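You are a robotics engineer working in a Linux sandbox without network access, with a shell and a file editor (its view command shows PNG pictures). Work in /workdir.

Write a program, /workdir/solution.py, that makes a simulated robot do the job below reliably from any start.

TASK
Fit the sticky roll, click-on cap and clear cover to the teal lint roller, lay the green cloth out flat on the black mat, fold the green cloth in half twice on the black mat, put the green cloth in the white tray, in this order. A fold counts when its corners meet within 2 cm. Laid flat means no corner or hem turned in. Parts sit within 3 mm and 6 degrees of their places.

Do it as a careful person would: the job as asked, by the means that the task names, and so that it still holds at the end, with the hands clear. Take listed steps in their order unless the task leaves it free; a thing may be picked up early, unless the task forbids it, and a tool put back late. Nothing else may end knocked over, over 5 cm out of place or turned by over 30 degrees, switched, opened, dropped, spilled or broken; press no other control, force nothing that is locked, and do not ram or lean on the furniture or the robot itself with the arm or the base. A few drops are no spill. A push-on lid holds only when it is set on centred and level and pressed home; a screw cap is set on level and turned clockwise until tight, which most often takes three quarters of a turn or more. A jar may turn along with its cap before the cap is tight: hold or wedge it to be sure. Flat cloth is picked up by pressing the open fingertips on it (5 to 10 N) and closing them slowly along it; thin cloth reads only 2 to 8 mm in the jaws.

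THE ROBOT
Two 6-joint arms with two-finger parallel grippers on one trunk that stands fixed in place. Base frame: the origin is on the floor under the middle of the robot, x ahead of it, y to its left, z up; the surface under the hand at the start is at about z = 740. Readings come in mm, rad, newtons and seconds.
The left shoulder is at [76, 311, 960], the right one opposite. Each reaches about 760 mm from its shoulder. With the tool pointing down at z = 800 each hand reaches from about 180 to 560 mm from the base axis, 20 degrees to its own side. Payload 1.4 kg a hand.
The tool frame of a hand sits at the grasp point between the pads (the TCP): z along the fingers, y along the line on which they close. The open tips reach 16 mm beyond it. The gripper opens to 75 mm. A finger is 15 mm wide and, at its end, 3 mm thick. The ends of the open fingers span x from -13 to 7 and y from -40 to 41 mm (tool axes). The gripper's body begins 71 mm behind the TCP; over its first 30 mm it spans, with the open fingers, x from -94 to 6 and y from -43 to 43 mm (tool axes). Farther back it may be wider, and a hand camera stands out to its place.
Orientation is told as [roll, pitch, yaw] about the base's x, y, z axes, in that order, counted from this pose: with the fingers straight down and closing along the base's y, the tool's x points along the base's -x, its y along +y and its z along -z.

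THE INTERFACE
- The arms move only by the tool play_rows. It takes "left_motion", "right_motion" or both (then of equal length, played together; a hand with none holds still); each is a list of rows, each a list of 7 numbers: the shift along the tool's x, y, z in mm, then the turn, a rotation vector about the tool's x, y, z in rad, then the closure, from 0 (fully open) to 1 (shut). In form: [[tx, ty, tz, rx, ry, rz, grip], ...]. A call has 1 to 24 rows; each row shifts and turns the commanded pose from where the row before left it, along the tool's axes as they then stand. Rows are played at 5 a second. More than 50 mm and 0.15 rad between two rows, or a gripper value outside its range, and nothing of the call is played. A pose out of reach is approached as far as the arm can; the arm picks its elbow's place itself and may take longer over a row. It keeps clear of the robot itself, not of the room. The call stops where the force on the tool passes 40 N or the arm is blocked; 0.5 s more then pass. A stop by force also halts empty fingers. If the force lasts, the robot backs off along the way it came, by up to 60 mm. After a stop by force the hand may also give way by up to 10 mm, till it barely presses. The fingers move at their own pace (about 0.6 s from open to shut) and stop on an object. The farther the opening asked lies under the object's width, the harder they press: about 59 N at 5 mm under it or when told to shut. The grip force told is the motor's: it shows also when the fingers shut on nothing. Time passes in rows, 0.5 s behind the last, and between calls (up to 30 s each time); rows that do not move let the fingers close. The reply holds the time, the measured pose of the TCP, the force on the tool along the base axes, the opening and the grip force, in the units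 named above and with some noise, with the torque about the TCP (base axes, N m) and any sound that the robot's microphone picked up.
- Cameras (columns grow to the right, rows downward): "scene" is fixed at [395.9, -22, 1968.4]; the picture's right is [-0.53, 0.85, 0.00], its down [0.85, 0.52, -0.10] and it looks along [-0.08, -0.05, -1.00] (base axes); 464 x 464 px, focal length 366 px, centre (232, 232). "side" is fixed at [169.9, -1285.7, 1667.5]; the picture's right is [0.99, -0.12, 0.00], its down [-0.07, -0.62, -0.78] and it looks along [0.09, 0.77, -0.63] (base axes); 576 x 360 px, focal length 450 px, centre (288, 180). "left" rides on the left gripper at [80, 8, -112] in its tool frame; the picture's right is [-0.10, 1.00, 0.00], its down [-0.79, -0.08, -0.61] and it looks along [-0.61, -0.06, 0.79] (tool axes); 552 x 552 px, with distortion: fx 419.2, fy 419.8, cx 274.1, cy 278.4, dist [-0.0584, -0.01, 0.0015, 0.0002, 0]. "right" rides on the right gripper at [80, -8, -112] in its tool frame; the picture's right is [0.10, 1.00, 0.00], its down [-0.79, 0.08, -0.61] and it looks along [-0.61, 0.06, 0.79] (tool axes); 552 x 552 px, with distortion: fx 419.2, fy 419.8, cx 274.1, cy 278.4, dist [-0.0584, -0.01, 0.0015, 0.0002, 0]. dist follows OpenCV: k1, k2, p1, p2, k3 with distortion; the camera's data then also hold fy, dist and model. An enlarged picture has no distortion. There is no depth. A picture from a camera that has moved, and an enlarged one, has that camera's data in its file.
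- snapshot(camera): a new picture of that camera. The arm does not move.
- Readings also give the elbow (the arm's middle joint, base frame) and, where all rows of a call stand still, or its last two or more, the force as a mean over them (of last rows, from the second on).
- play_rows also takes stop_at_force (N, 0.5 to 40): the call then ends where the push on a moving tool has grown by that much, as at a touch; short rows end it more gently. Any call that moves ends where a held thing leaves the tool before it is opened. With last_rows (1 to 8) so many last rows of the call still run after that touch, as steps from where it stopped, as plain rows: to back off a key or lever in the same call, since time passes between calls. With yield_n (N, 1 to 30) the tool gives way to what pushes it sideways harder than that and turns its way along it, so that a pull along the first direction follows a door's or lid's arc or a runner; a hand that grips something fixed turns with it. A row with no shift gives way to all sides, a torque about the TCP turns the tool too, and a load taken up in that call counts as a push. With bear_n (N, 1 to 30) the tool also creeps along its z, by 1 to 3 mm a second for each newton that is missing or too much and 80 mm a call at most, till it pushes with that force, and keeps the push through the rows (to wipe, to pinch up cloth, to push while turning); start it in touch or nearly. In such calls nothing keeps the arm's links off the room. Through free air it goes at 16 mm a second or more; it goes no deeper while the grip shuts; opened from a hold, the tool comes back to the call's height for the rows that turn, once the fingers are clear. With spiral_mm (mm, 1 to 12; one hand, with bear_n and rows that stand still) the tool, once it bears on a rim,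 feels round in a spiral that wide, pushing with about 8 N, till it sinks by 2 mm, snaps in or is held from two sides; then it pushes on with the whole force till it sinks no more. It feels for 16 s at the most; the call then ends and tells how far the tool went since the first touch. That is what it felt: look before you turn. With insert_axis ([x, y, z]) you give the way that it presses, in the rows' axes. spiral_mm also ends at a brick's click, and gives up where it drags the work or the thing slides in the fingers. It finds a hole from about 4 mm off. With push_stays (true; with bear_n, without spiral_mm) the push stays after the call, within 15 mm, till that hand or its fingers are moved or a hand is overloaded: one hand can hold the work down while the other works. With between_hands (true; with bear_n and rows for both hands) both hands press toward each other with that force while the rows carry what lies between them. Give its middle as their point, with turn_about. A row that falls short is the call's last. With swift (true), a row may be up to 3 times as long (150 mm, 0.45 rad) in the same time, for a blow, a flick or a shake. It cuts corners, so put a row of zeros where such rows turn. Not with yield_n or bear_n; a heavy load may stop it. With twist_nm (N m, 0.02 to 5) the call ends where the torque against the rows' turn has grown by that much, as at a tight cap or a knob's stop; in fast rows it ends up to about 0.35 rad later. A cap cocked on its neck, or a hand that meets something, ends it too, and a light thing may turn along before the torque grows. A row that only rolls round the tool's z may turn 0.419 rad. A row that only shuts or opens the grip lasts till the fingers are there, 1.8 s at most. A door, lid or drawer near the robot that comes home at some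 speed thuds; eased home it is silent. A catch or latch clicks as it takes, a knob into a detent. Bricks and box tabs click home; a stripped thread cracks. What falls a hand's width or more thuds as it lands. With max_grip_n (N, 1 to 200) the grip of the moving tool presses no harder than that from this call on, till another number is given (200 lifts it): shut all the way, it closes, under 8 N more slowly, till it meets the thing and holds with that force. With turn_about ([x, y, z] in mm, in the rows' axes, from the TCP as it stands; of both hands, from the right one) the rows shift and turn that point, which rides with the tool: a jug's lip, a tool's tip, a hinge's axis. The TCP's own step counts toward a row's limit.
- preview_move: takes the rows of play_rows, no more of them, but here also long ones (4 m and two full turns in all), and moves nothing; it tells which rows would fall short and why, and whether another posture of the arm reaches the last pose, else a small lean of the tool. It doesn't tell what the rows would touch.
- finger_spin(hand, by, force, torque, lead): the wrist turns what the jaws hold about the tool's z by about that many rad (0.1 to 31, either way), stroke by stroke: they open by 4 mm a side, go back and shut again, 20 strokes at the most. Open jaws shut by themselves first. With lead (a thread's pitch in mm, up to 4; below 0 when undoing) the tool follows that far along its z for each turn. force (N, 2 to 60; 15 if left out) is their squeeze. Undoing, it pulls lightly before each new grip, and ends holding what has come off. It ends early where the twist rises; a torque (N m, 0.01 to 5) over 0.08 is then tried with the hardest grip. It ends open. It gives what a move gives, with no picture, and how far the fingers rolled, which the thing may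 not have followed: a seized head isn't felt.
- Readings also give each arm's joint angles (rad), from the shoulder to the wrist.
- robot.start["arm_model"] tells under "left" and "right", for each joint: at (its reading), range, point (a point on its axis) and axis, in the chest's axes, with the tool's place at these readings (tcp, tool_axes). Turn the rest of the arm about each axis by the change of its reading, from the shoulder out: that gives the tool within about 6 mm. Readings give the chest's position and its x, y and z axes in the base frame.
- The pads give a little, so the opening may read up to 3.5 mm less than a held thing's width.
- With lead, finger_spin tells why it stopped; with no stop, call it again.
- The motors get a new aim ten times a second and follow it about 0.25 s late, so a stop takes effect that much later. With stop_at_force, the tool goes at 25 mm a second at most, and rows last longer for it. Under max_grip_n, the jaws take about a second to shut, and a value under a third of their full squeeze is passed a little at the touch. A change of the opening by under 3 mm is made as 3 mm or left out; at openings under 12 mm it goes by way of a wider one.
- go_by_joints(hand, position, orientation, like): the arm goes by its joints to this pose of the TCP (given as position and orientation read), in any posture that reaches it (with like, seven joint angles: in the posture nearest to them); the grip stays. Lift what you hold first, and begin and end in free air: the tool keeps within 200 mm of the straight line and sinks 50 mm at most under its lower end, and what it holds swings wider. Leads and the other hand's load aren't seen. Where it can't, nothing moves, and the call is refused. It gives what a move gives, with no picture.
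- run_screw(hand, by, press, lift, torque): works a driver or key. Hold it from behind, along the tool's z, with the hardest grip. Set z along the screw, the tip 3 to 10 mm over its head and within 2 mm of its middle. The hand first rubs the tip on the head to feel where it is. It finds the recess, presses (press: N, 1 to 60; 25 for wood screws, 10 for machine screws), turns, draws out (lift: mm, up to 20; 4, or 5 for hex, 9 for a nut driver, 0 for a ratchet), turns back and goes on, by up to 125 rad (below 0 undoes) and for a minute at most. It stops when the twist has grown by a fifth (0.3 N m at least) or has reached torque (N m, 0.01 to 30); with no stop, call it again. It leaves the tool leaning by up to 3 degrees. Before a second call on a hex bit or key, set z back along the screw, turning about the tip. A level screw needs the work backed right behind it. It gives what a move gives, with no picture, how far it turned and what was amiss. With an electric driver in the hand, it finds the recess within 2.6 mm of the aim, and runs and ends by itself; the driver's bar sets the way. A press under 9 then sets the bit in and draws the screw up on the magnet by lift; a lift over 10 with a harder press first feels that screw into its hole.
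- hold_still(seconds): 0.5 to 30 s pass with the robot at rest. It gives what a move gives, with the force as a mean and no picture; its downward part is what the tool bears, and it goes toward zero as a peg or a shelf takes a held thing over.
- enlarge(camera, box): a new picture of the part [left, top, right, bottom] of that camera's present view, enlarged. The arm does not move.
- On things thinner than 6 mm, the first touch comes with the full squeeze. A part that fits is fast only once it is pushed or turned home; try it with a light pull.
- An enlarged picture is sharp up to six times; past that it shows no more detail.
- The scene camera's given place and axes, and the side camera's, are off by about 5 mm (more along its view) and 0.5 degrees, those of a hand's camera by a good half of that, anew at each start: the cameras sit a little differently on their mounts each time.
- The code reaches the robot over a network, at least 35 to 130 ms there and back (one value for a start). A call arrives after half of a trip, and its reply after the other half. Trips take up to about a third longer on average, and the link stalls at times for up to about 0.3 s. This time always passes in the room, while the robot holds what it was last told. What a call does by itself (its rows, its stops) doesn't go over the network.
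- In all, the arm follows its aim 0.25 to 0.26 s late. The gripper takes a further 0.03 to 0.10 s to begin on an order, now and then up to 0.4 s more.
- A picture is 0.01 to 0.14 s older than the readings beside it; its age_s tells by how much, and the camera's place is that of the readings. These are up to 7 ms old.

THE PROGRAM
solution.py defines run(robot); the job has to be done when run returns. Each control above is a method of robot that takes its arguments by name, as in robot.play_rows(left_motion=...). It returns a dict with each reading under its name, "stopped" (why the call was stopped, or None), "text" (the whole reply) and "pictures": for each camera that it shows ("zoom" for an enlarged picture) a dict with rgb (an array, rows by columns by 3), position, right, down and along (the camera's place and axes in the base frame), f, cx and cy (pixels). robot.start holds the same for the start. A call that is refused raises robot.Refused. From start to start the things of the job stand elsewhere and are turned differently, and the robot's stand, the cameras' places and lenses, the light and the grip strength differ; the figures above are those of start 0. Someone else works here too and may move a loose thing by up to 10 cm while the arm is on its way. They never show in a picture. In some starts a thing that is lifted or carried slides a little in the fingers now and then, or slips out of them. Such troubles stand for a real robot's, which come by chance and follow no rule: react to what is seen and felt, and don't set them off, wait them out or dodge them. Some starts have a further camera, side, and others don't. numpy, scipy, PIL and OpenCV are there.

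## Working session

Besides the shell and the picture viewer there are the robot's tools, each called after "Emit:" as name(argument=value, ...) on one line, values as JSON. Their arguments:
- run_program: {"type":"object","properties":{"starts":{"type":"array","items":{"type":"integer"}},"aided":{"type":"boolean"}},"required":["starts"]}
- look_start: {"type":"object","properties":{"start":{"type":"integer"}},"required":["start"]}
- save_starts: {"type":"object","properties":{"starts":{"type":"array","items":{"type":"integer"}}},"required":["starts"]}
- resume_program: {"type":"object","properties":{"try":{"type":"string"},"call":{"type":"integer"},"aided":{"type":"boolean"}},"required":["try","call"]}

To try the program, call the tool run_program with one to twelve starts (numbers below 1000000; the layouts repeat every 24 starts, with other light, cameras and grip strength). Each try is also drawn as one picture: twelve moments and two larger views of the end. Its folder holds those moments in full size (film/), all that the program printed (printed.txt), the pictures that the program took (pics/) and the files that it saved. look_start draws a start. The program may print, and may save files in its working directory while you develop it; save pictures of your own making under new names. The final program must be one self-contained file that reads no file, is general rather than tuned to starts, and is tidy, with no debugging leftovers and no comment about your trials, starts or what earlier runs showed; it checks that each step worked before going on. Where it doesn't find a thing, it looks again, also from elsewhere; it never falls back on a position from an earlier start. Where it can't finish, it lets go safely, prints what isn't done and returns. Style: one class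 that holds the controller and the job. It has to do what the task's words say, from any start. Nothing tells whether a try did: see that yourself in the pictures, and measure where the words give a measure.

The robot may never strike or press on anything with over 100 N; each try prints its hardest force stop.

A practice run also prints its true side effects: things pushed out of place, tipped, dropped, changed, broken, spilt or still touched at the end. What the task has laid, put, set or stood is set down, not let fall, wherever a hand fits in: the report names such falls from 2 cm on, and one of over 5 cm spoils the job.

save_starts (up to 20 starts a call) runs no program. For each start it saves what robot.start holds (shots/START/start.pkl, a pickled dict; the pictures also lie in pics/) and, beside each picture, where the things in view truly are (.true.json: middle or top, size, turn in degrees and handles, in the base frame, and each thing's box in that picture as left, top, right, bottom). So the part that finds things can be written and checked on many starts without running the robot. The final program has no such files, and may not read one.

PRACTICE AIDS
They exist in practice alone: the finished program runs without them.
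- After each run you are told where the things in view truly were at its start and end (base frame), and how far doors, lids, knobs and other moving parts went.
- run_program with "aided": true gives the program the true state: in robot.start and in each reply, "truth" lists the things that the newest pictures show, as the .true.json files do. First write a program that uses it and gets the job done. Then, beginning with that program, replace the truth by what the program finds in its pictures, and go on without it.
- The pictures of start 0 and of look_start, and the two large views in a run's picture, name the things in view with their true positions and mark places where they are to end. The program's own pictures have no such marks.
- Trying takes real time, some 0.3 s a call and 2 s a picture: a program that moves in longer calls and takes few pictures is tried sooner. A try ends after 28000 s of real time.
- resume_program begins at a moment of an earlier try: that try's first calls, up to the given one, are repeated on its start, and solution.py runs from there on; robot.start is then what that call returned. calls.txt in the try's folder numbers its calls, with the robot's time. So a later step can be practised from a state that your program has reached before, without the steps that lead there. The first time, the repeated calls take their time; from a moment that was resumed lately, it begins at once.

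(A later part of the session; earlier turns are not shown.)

```bash
cd /workdir; wc -l src/*.py dev/*.py; cat build.sh; cat src/e_cloth.py
```

```text
   362 src/a_head.py
   209 src/b_parts.py
   162 src/b_shape.py
   425 src/c_ctrl.py
   352 src/d_roller.py
   399 src/e_cloth.py
     8 dev/cal1.py
    32 dev/cal2.py
    22 dev/cal3.py
    31 dev/cal4.py
     6 dev/cal5.py
    25 dev/cal6.py
    18 dev/cal7.py
    30 dev/cl_view.py
    85 dev/clk.py
    45 dev/clkit.py
    25 dev/const.py
    61 dev/dbg.py
    27 dev/dry.py
     3 dev/e1.py
    21 dev/e2.py
    11 dev/e3.py
    28 dev/e4.py
    15 dev/exp_a.py
    58 dev/exp_asm1.py
    61 dev/exp_c.py
    39 dev/exp_cal.py
    14 dev/exp_cal2.py
    26 dev/exp_cl1.py
    63 dev/exp_cl2.py
    34 dev/exp_data.py
    36 dev/exp_id.py
    13 dev/exp_trim.py
     9 dev/exp_zone.py
    42 dev/fing.py
    78 dev/fit1.py
    18 dev/folds.py
    18 dev/hem.py
     6 dev/id.py
    44 dev/kin.py
    24 dev/lag.py
    11 dev/mont.py
     9 dev/o1.py
    21 dev/o2.py
    19 dev/off.py
    90 dev/old_e_cloth.py
     8 dev/ov.py
    13 dev/pol.py
     9 dev/seq.py
     8 dev/sv.py
    17 dev/tile.py
    13 dev/tr.py
    13 dev/tr_asm.py
    37 dev/tr_cl.py
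    35 dev/u.py
    15 dev/x.py
  3303 total
#!/bin/bash
# usage: build.sh [experiment file [checkpoint]]
cd /workdir
if [ -n "$1" ]; then cat src/[a-y]_*.py dev/dbg.py "$1" > solution.py
 if [ -n "$2" ]; then python3 -c "
import sys,base64,zlib,pickle
b=open('$2','rb').read(); print('RESUME=',base64.b64encode(zlib.compress(b))); print('resume at call',pickle.loads(b)['n'],file=sys.stderr)" >> solution.py; else echo "RESUME=None" >> solution.py; fi
else cat src/[a-z]_*.py > solution.py; fi
python3 -m py_compile solution.py && date

    # ------------------------------------------------------------ seeing cloth and tray

    def table_views(self):
        """Pictures of the table: first from the scene camera, then from the hands at several places."""
        self.park()
        yield self.look("scene")
        for hand in HANDS:
            for x, y in ((420.0, 80.0), (420.0, 330.0), (350.0, 560.0)):
                if self.watch(hand, on_table([x, SIDE[hand] * y])):
                    yield self.look(hand)
            self.park(hand)

    def see_cloth(self):
        """The outline of the cloth, seen with the arms out of the way."""
        low, high = self.mat[:2] + TABLE_LOW, self.mat[:2] + TABLE_HIGH
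        for view in self.table_views():
            outline = cloth_outline(view, low, high)
            if outline is not None:
                view = self.look(view["camera"], on_table(np.vstack([outline + shift for shift in 30.0 * SQUARE])))
                self.note_cloth(view)
                self.eye, closer = view["pose"][:3, 3], cloth_outline(view, low, high)
                return outline if closer is None else closer
        raise Trouble("the cloth is not to be seen")

    def see_tray(self):
        """Find the tray within the right arm's reach, and keep clear of its rim."""
        for view in self.table_views():
            tray = find_tray(view, np.array([170.0, -900.0]), (760.0, 100.0), 4.0, 0.0)
            if tray is not None:
                view = self.look(view["camera"], around(tray, 150.0, 0.0, TRAY_RIM))
                closer = find_tray(view, tray[:2] - 130.0, tray[:2] + 130.0, 2.0, 0.7)
                self.tray = tray if closer is None else closer
                rim = resampled(np.vstack([SQUARE, SQUARE[0]]), 49) * TRAY_SIDE / 2 @ turn(2, self.tray[2])[:2, :2].T
                self.obstacles["tray"] = [(*point, 3.0, TABLE + TRAY_RIM) for point in self.tray[:2] + rim]
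                return
        raise Trouble("the tray is not to be seen")

    def farthest_cloth(self, hand, near, way):
        """The point of the cloth that lies farthest along a way, as a hand's camera sees it near a place."""
        outline = cloth_outline(self.look(hand), near - 110.0, near + 110.0, 1.0)
        return None if outline is None else outline[np.argmax(outline @ way - 0.2 * np.abs(cross(way, outline - near)))]

    # ------------------------------------------------------------ handling the cloth

    def least_tilt(self, hand, tip, yaws, wanted):
        """For each yaw the tilt nearest to a wanted one at which the fingertips get to a point."""
        tilts = deg(np.arange(-12, 46, 4))
        joints = self.joints_for(hand, tip_pose(tip, tool_pose(np.zeros(3), yaws[:, None], tilts)[..., :3, :3]))
        return tilts[(np.minimum(self.joint_room(joints), 0.1) - 0.01 * np.abs(tilts - wanted)).argmax(axis=1)]

    def carry_paths(self, hand, tips, yaws, tilts):
        """Joint angles that take the fingertips through points, leaning outward where the reach needs it."""
        out = bearing(hand, tips)
        upright = turn(2, -out) @ tool_pose(np.zeros(3), yaws, tilts)[..., :3, :3]

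        def joints(leans):
            return self.joints_for(hand, tip_pose(tips, turn(2, out) @ turn(1, -leans) @ upright))

        leans = deg(np.arange(0, 76, 5))
        needed = leans[np.minimum(self.joint_room(joints(leans[:, None, None])), 0.07).argmax(axis=0)]
        needed[:, 1:-1] = ndimage.uniform_filter1d(ndimage.maximum_filter1d(needed, 3), 3)[:, 1:-1]
        return joints(needed)

    def carry_options(self, hand, way, turns, opening):
        """Ways to pinch at the first station of a way and to carry along it, as (cost, joint path), best first.

        A station holds the place of the fingertips and how far the hand has got with its turn, from 0 to 1.
        `turns` lists the yaws at both ends that may be used, each pair with its cost.
        """
        way = resampled(way, FINE * (len(way) - 1) + 1)
        tips, progress = way[:, :3], way[:, 3]
        first, last, costs = np.tile(turns, (2, 1)).T
        wanted = np.repeat(deg([4, 24]), len(turns))[:, None]
        low, high = self.least_tilt(hand, tips[0], first, wanted), self.least_tilt(hand, tips[-1], last, wanted)
        paths = self.carry_paths(hand, tips, first[:, None] + np.outer(last - first, progress),
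                                 low[:, None] + np.outer(high - low, progress))
        level = np.abs(self.pose_at(hand, paths[:, 0])[:, 2, 1]) < 0.02
        smooth = np.abs(np.diff(paths, axis=1)).max(axis=(1, 2)) < 0.8
        usable = level & smooth & (self.joint_room(paths).min(axis=1) > 0.02)
        costs = costs + 0.4 * (np.abs(low) + np.abs(high)) + 3.0 * np.maximum(0.0, low - deg(24))
        paths, costs = paths[usable], costs[usable]
        gaps = self.clearance(hand, paths, ("table", "cloth", "arm"), opening).min(axis=1)
        costs = costs + np.maximum(0.0, 25.0 - gaps) / 30.0
        return [(costs[i], paths[i]) for i in np.argsort(costs) if gaps[i] > 8.0]

    def plan_carry(self, ways, turns, opening=PINCH):
        """The cost and the joint paths of the best way to carry with one hand or both, or None."""
        options = [self.carry_options(hand, ways[hand], turns[hand], opening)[:10] for hand in ways]
        for pair in sorted(itertools.product(*options), key=lambda pair: sum(cost for cost, _ in pair)):
            paths = {hand: path for hand, (_, path) in zip(ways, pair)}
            if len(paths) == 1 or self.arms_apart("left", paths["left"][::2], paths["right"][::2], opening).min() > 22.0:
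                return sum(cost for cost, _ in pair), paths
        return None

    @staticmethod
    def edge_turns(hand, before, after, flip):
        """Yaws for holding an edge that turns from `before` to `after` (0 is along y), and their costs.

        The fingers best close across the edge, and must do so if the cloth is flipped over about it.
        """
        across = -SIDE[hand] * np.pi / 2
        slants = SIDE[hand] * deg(np.array([0, 15, 30, 45, -15, -30] + ([] if flip else [60, 75, 90, 105, 120])))
        endings = [(-1.0, 1.5), (-0.5, 2.2)] if flip else [(1.0, 0.5)]
        return np.vstack([np.column_stack([before + across + slants, after + across + share * slants, cost * np.abs(slants)])
                          for share, cost in endings])

    def held_point(self, hand, path, inward):
        """The point of the cloth that a pinch brings to the fingertips: that under the inner finger."""
        pose = self.pose_at(hand, path[0])
        return fingertips(pose)[:2] + PINCH / 2 * pose[:2, 1] * np.sign(pose[:2, 1] @ inward)

    def nudged(self, hand, path, shifts):
        """A joint path shifted over the table, as far as the arm reaches."""
        moved = self.joints_for(hand, shifted(self.pose_at(hand, path), np.insert(shifts, 2, 0.0, axis=-1)))
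        return np.where(self.joint_room(moved)[:, None] > -0.05, moved, path)

    def set_grips(self, hands, widths, **options):
        self.play({hand: [self.aim[hand]] * len(widths) for hand in hands},
                  {hand: 1.0 - np.asarray(widths) / OPENING for hand in hands}, **options)

    def touch_down(self, poses, force):
        """Bring the fingertips down at these poses, and press with them."""
        self.travel_together({hand: shifted(pose, 45.0 * UP) for hand, pose in poses.items()}, 20.0)
        if self.follow({hand: self.line_path(hand, [shifted(pose, 12.0 * UP)]) for hand, pose in poses.items()}, 100.0):
            raise Trouble("a hand met something on its way to the cloth")
        misses = {hand: (pose - self.pose(hand))[:3, 3] * [1, 1, 0] for hand, pose in poses.items()}
        self.follow({hand: self.line_path(hand, [shifted(pose, 0.7 * misses[hand])]) for hand, pose in poses.items()}, 60.0)
        self.press(poses, force)

    def press(self, hands, force):
        pushes = -force * np.outer([0.5, 1.0], UP)
        self.play({hand: self.motor_aims(hand, np.tile(self.goal[hand], (2, 1)), pushes) for hand in hands})

    def pinch(self, paths, opening=PINCH, slope=(0.0, 0.0)):
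        """Press the open fingertips on the cloth where the paths begin, and close them slowly.

        The fingertips go down by `slope` in x and y, so that one reaches the table beside a pile of layers.
        """
        lean = Rotation.from_rotvec(np.cross(UP, np.append(slope, 0.0))).as_matrix()
        poses = {hand: self.pose_at(hand, path[0]) for hand, path in paths.items()}
        self.set_grips(paths, [opening], max_grip_n=200)
        self.touch_down({hand: tip_pose(fingertips(pose), lean @ pose[:3, :3]) for hand, pose in poses.items()}, PINCH_FORCE)
        self.set_grips(paths, [0.0], max_grip_n=50)
        if not all(self.holds_cloth(hand) for hand in paths):
            raise Trouble("the fingers missed the cloth")

    def holds_cloth(self, hand):
        return self.grip[hand] > 0.99 and self.width(hand) > 1.0

    def carry(self, paths, first, last, speed):
        """Carry the cloth from one station of the paths to another."""
        stopped = self.follow({hand: path[FINE * first + 1:FINE * last + 1] for hand, path in paths.items()}, speed, 4)
        if stopped or not all(self.holds_cloth(hand) for hand in paths):
            raise Trouble("the cloth could not be carried: %s" % (stopped or "it slipped out of the fingers"))

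    def lift_off(self, hands):
        paths = {hand: self.line_path(hand, [shifted(self.goal_pose(hand), 55.0 * UP)]) for hand in hands}
        self.follow({hand: np.clip(path, JOINT_LOW, JOINT_HIGH) for hand, path in paths.items()}, 100.0)

    def release(self, hands, opening=PINCH):
        """Open the fingers slowly and lift them off the cloth."""
        self.set_grips(hands, [15.0, opening])
        self.lift_off(hands)

    def smooth_out(self, hands, outward, flap, pile):
        """Let go of an edge that lies on a pile so high, and stroke the flap that was held down and outward."""
        self.set_grips(hands, [15.0, PINCH])
        paths = {}
        for hand in hands:
            pose = self.goal_pose(hand)
            way = unit(pose[:3, 1] * [1, 1, 0]) * np.sign(pose[:2, 1] @ outward)
            start = on_table(fingertips(pose)) + PINCH / 2 * way + pile * UP
            stations = [start + flap * (ahead * way + height * UP) for ahead, height in STROKE]
            paths[hand] = np.clip(self.line_path(hand, tip_pose(np.array(stations), pose[:3, :3])), JOINT_LOW, JOINT_HIGH)
        self.follow(paths, 80.0)
        self.press(hands, PAT_FORCE)
        self.lift_off(hands)

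    def pat(self, hand, point, yaw):
        """Press the cloth flat at a point."""
        tilt = self.least_tilt(hand, on_table(point), np.array([yaw]), 0.0)[0]
        self.set_grips([hand], [15.0], max_grip_n=200)
        self.touch_down({hand: tip_pose(on_table(point) + 6.0 * UP, tool_pose(np.zeros(3), yaw, tilt)[:3, :3])}, PAT_FORCE)
        self.lift_off([hand])

    def put_cloth_down(self):
        """After trouble, lay down what is still held of the cloth, and open both hands."""
        shut = sorted((hand for hand in HANDS if self.grip[hand] > 0.99), key=self.holds_cloth)
        for hand in shut:
            if hand == shut[-1] and self.holds_cloth(hand) and self.pose(hand)[2, 3] > TABLE + 60.0:
                self.park(OTHER[hand])
                place = np.array([self.mat[0] - 60.0, self.mat[1] + 40.0, TABLE + 30.0])
                self.travel(hand, tool_pose(place, bearing(hand, place), deg(30)), ignore=("cloth",), speed=150.0)
            self.release([hand])

    # ------------------------------------------------------------ spreading the cloth

    def plan_drag(self, hand, point, middle):
        """A way to lift the cloth by one point, and to draw it out across the mat."""
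        x, y = max(self.mat[0] - 70.0, 400.0), max(self.mat[1] - 170.0, -250.0)
        places = [[*point, 2], [*point, 30], [*middle, 160], [*middle, 410],
                  [x, y, 410], [x, y + 110, 330], [x, y + 400, 25], [x, y + 420, 5]]
        way = np.column_stack([places + TABLE * UP, [0, 0, 0.2, 0.5, 1, 1, 1, 1]])
        slants = deg(np.arange(-90, 91, 15))
        turns = np.column_stack([bearing(hand, point) + slants, bearing(hand, places[-1]) + slants, np.abs(slants)])
        return self.plan_carry({hand: way}, {hand: turns})

    def draw_out(self, outline, anywhere):
        """Lift the cloth by an outlying corner, or by any point well inside it, and draw it out across the mat."""
        middle, tips = outline.mean(axis=0), sharp_points(outline, deg(30))
        merits = np.linalg.norm(outline[tips] - middle, axis=1) * (1.0 + 0.5 * squareness(outline)[tips])
        merits *= self.random.uniform(0.9, 1.0, len(tips)) * [self.novelty(outline[tip]) for tip in tips]
        corners = [inside(outline, tip, 18.0) for tip in tips[np.argsort(-merits)]]
        inner = [(middle + outline[index]) / 2 for index in self.random.integers(len(outline), size=12)]
        for point in inner + corners if anywhere else corners + inner:
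            plans = [plan for plan in (self.plan_drag(hand, point, middle) for hand in HANDS) if plan]
            if plans:
                paths = min(plans, key=lambda plan: plan[0])[1]
                self.tried = [point]
                self.pinch(paths)
                self.carry(paths, 0, 4, 220.0)
                self.carry(paths, 4, 7, 180.0)
                self.tried = [fingertips(self.pose(hand))[:2] for hand in paths]
                return self.release(paths)
        raise Trouble("the cloth is out of reach")

    def novelty(self, point):
        """Less than 1 for a point at which the cloth was held last."""
        return 0.7 if any(np.linalg.norm(point - tried) < 60.0 for tried in self.tried) else 1.0

    def plan_lay(self, left, right, flip):
        """A way to hang the cloth from two points of an edge, and to lay it out on the mat toward the robot."""
        swing = wrapped(np.pi / 2 - direction(left - right))
        if abs(swing) > deg(125):
            return None
        x, y = max(self.mat[0] - MAT_SIZE[0] / 2 + 36.0, 278.0), np.clip(0.0, self.mat[1] - 72.0, self.mat[1] + 72.0)
        middle = (left + right) / 2
        way = np.array([[*middle, 2, 0], [*middle, 30, 0], [*(middle + [480.0, y]) / 2, 335, 0.6]]
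                       + [[x + ahead, y, height, 1] for ahead, height in LAYING]) + [0, 0, TABLE, 0]
        angles = np.pi / 2 + swing * (way[:, 3] - 1.0)
        halves = np.linalg.norm(left - right) / 2 * np.column_stack([np.cos(angles), np.sin(angles), np.zeros((len(way), 2))])
        plan = self.plan_carry({hand: way + SIDE[hand] * halves for hand in HANDS},
                               {hand: self.edge_turns(hand, -swing, 0.0, flip) for hand in HANDS})
        return plan and (plan[0] + 0.3 * abs(swing), plan[1])

    def lay_out(self, outline):
        """Hang the cloth from the likeliest stretch of its hem and lay it out; returns whether there is one."""
        grips = [(merit * self.random.uniform(0.85, 1.0) * np.sqrt(self.novelty(first) * self.novelty(second)), first, second)
                 for merit, first, second in edge_grips(outline) if merit > 0.2]
        choices = []
        for merit, first, second in sorted(grips, key=lambda grip: -grip[0])[:14]:
            plans = [self.plan_lay(first, second, False), self.plan_lay(second, first, True)]
            choices += [(merit * np.exp(-0.1 * plan[0]), plan[1], first, second) for plan in plans if plan]
        if not choices:
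            return False
        _, paths, *self.tried = max(choices, key=lambda choice: choice[0])
        inward = (self.tried[1] - self.tried[0])[::-1] * [-1, 1]
        tips = {hand: fingertips(self.pose_at(hand, path))[:, :2] for hand, path in paths.items()}
        for hand in HANDS:
            toward = unit(tips[OTHER[hand]] - tips[hand])
            gathered = (self.held_point(hand, paths[hand], inward) - tips[hand][0]) @ toward[0]
            paths[hand][1:] = self.nudged(hand, paths[hand][1:], gathered * toward[1:])
        self.pinch(paths)
        self.carry(paths, 0, 3, 190.0)
        self.carry(paths, 3, 9, 70.0)
        self.carry(paths, 9, 11, 150.0)
        self.tried = [fingertips(self.pose(hand))[:2] for hand in paths]
        self.smooth_out(paths, [-1.0, 0.0], 22.0, 3.0)
        return True

    def on_mat(self, points):
        return np.all(np.abs((points - self.mat[:2]) @ turn(2, self.mat[2])[:2, :2]) < MAT_SIZE / 2 + 3.0)

    def spread(self):
        """Lay the cloth out flat on the mat, where it can be folded. Returns its corners."""
        for attempt in range(18):
            try:
                outline = self.see_cloth()
                corners, stray = quadrangle(outline, self.eye)
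                flat = stray < 9.5 and np.abs(side_lengths(corners) - CLOTH_SIDE).max() < 10.0
                if flat and self.on_mat(corners) and self.plan_first_fold(corners):
                    return corners
                share = area(outline) / CLOTH_SIDE ** 2
                tangled = (stray < 15.0 and share < 0.6) or (attempt % 7 == 6 and not flat)
                if tangled or share < 0.45 or not self.lay_out(outline):
                    self.draw_out(outline, tangled)
            except Trouble as trouble:
                print("Trouble:", trouble)
                self.put_cloth_down()
        raise Trouble("the cloth could not be laid flat")

    # ------------------------------------------------------------ folding the cloth

    def plan_first_fold(self, corners):
        """Joint paths that bring the far corners of the flat cloth onto the near ones, or None."""
        ahead, leftward = cloth_axes(corners)
        turns = {hand: self.edge_turns(hand, direction(ahead), direction(ahead), True)[[0, 1, 4]] for hand in HANDS}
        for inset in (INSET, INSET + 8.0, INSET + 16.0):
            plan = self.plan_carry({hand: fold_arc(corners[far] - inset * ahead - INSET * SIDE[hand] * leftward,
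                                                   corners[near] + (inset + 12.0) * ahead - INSET * SIDE[hand] * leftward, 1.0, 10.0)
                                    for hand, near, far in (("left", 0, 3), ("right", 1, 2))}, turns)
            if plan:
                return plan[1]
        return None

    def land(self, paths, targets):
        """Carry the cloth down the last stretch of a fold, so that the fingertips end at these places."""
        shares = np.clip((np.arange(5 * FINE + 1) - 4 * FINE) / (FINE / 2), 0.0, 1.0)
        shifts = {hand: targets[hand] - fingertips(self.pose_at(hand, path[-1]))[:2] for hand, path in paths.items()}
        self.carry({hand: self.nudged(hand, path, np.outer(shares, shifts[hand])) for hand, path in paths.items()}, 4, 5, 100.0)
        for hand in paths:
            self.settle(hand, shifted(self.pose(hand), np.append(targets[hand] - fingertips(self.pose(hand))[:2], 0.0)), 2.0)

    def first_fold(self, corners):
        """Fold the far half of the cloth onto the near one with both hands. Returns the new corners."""
        paths, axes = self.plan_first_fold(corners), cloth_axes(corners)
        held = np.array([axes @ (self.held_point(hand, paths[hand], -axes[0]) - corners[far]) for hand, far in zip(HANDS, (3, 2))])
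        self.pinch(paths)
        tips = np.array([fingertips(self.pose(hand))[:2] for hand in HANDS])
        self.carry(paths, 0, 4, 120.0)
        lower = [self.farthest_cloth(hand, corner, SIDE[hand] * axes[1] - axes[0]) for hand, corner in zip(HANDS, corners)]
        if any(corner is None for corner in lower) or abs(np.linalg.norm(lower[0] - lower[1]) - CLOTH_SIDE) > 20.0:
            raise Trouble("the lower half of the cloth does not lie flat")
        leftward = unit(lower[0] - lower[1])
        ahead = leftward[::-1] * [1, -1]
        flaps = (CLOTH_SIDE - (tips - lower) @ ahead - held[:, 0]) / 2 - CREASE
        sideways = held[:, 1].mean() + np.array([1, -1]) * (np.linalg.norm(tips[0] - tips[1]) / 2 + 2.0)
        log('   flaps', CLOTH_SIDE - (tips - lower) @ ahead, -held[:, 0], flaps, sideways)  # DEBUG
        self.land(paths, dict(zip(HANDS, np.mean(lower, axis=0) + np.outer(flaps, ahead) + np.outer(sideways, leftward))))
        self.smooth_out(paths, -ahead, flaps.mean(), 6.0)
        corners, stray = quadrangle(self.see_cloth(), self.eye, (3.0, 5.0, 12.0, 5.0))
        lengths = side_lengths(corners)
        if stray > 12.0 or lengths[0] > CLOTH_SIDE + 10.0 or np.abs(lengths[1::2] - 152.0).max() > 12.0:
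            raise Trouble("the corners do not meet after the first fold")
        return corners

    def second_fold(self, corners):
        """Fold the left half of the cloth onto the right one. Returns the new corners."""
        ahead, leftward = cloth_axes(corners)
        start, end = (corners[near] + 0.45 * (corners[far] - corners[near]) for near, far in ((0, 3), (1, 2)))
        way, yaw = fold_arc(start - WIDE_INSET * leftward, end + SPRING * leftward, 1.1, 16.0), direction(ahead)
        plan = self.plan_carry({"right": way}, {"right": np.array([[yaw, yaw, 0.0]])}, WIDE_PINCH)
        if plan is None:
            raise Trouble("the folded cloth is out of reach")
        self.pinch(plan[1], WIDE_PINCH, 0.045 * leftward)
        self.carry(plan[1], 0, 4, 120.0)
        edge = self.farthest_cloth("right", end, -leftward)
        if edge is None:
            raise Trouble("the lower half of the cloth is not to be seen")
        shift = (edge - end) @ leftward * leftward
        self.land(plan[1], {"right": end + shift + SPRING * leftward})
        self.smooth_out(plan[1], -leftward, SPRING - 8.0, 12.0)
        self.pat("right", corners[1] + shift + 20.0 * (ahead + leftward), yaw + deg(50))
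        corners, stray = quadrangle(self.see_cloth(), self.eye, (4.0, 5.0, 16.0, 16.0))
        if stray > 12.0 or np.abs(side_lengths(corners) - 154.0).max() > 12.0:
            raise Trouble("the corners do not meet after the second fold")
        return corners

    def stow(self, corners):
        """Take the folded cloth where its four corners lie, and lay it into the tray.

        Both fingertips stand on the mat beside the corners, so that they sweep up every layer.
        """
        self.see_tray()
        depth, inward = 29.0, unit(np.sum(cloth_axes(corners), axis=0))
        diagonal = np.linalg.norm(corners[3] - corners[1])
        start, hanging, yaw = corners[1] + depth * inward, diagonal - depth, self.tray[2] + np.pi / 4
        back = np.array([np.cos(yaw), np.sin(yaw)])
        end = self.tray[:2] - (diagonal / 2 - depth + 2.0) * back
        way = np.array([[*start, 2, 0], [*start, 25, 0], [*(start + 0.5 * hanging * inward), 0.6 * hanging, 0],
                        [*(start + 0.7 * hanging * inward), hanging + 50, 0], [*(end + 0.95 * hanging * back), hanging + 50, 1],
                        [*(end + 0.9 * hanging * back), hanging + 5, 1], [*(end + 0.6 * hanging * back), 0.75 * hanging, 1],
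                        [*(end + 15.0 * back), 40, 1], [*end, TRAY_FLOOR + 10.0, 1]]) + [0, 0, TABLE, 0]
        plan = self.plan_carry({"right": way}, {"right": np.array([[direction(inward), yaw, 0.0]])})
        if plan is None:
            raise Trouble("the tray is out of reach")
        self.pinch(plan[1], OPENING)
        self.carry(plan[1], 0, 4, 150.0)
        self.carry(plan[1], 4, 8, 120.0)
        self.release(plan[1], 60.0)
        self.pat("right", end - 5.0 * back, yaw)
        self.see_tray()
        corners, stray = quadrangle(self.see_cloth(), self.eye, (10.0, 10.0, 18.0, 18.0))
        if stray > 20.0 or np.abs(side_lengths(corners) - 152.0).max() > 22.0:
            raise Trouble("the cloth has come unfolded")
        if np.abs((corners - self.tray[:2]) @ turn(2, self.tray[2])[:2, :2]).max() > TRAY_SIDE / 2:
            raise Trouble("the cloth is not all in the tray")

    def tidy_cloth(self):
        """Spread the cloth, fold it twice and stow it; begin anew if a step goes wrong."""
        for _ in range(6):
            corners = self.spread()
            try:
                return self.stow(self.second_fold(self.first_fold(corners)))
            except Trouble as trouble:
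                print("Trouble:", trouble)
                self.put_cloth_down()
        raise Trouble("the cloth could not be folded and stowed")
```

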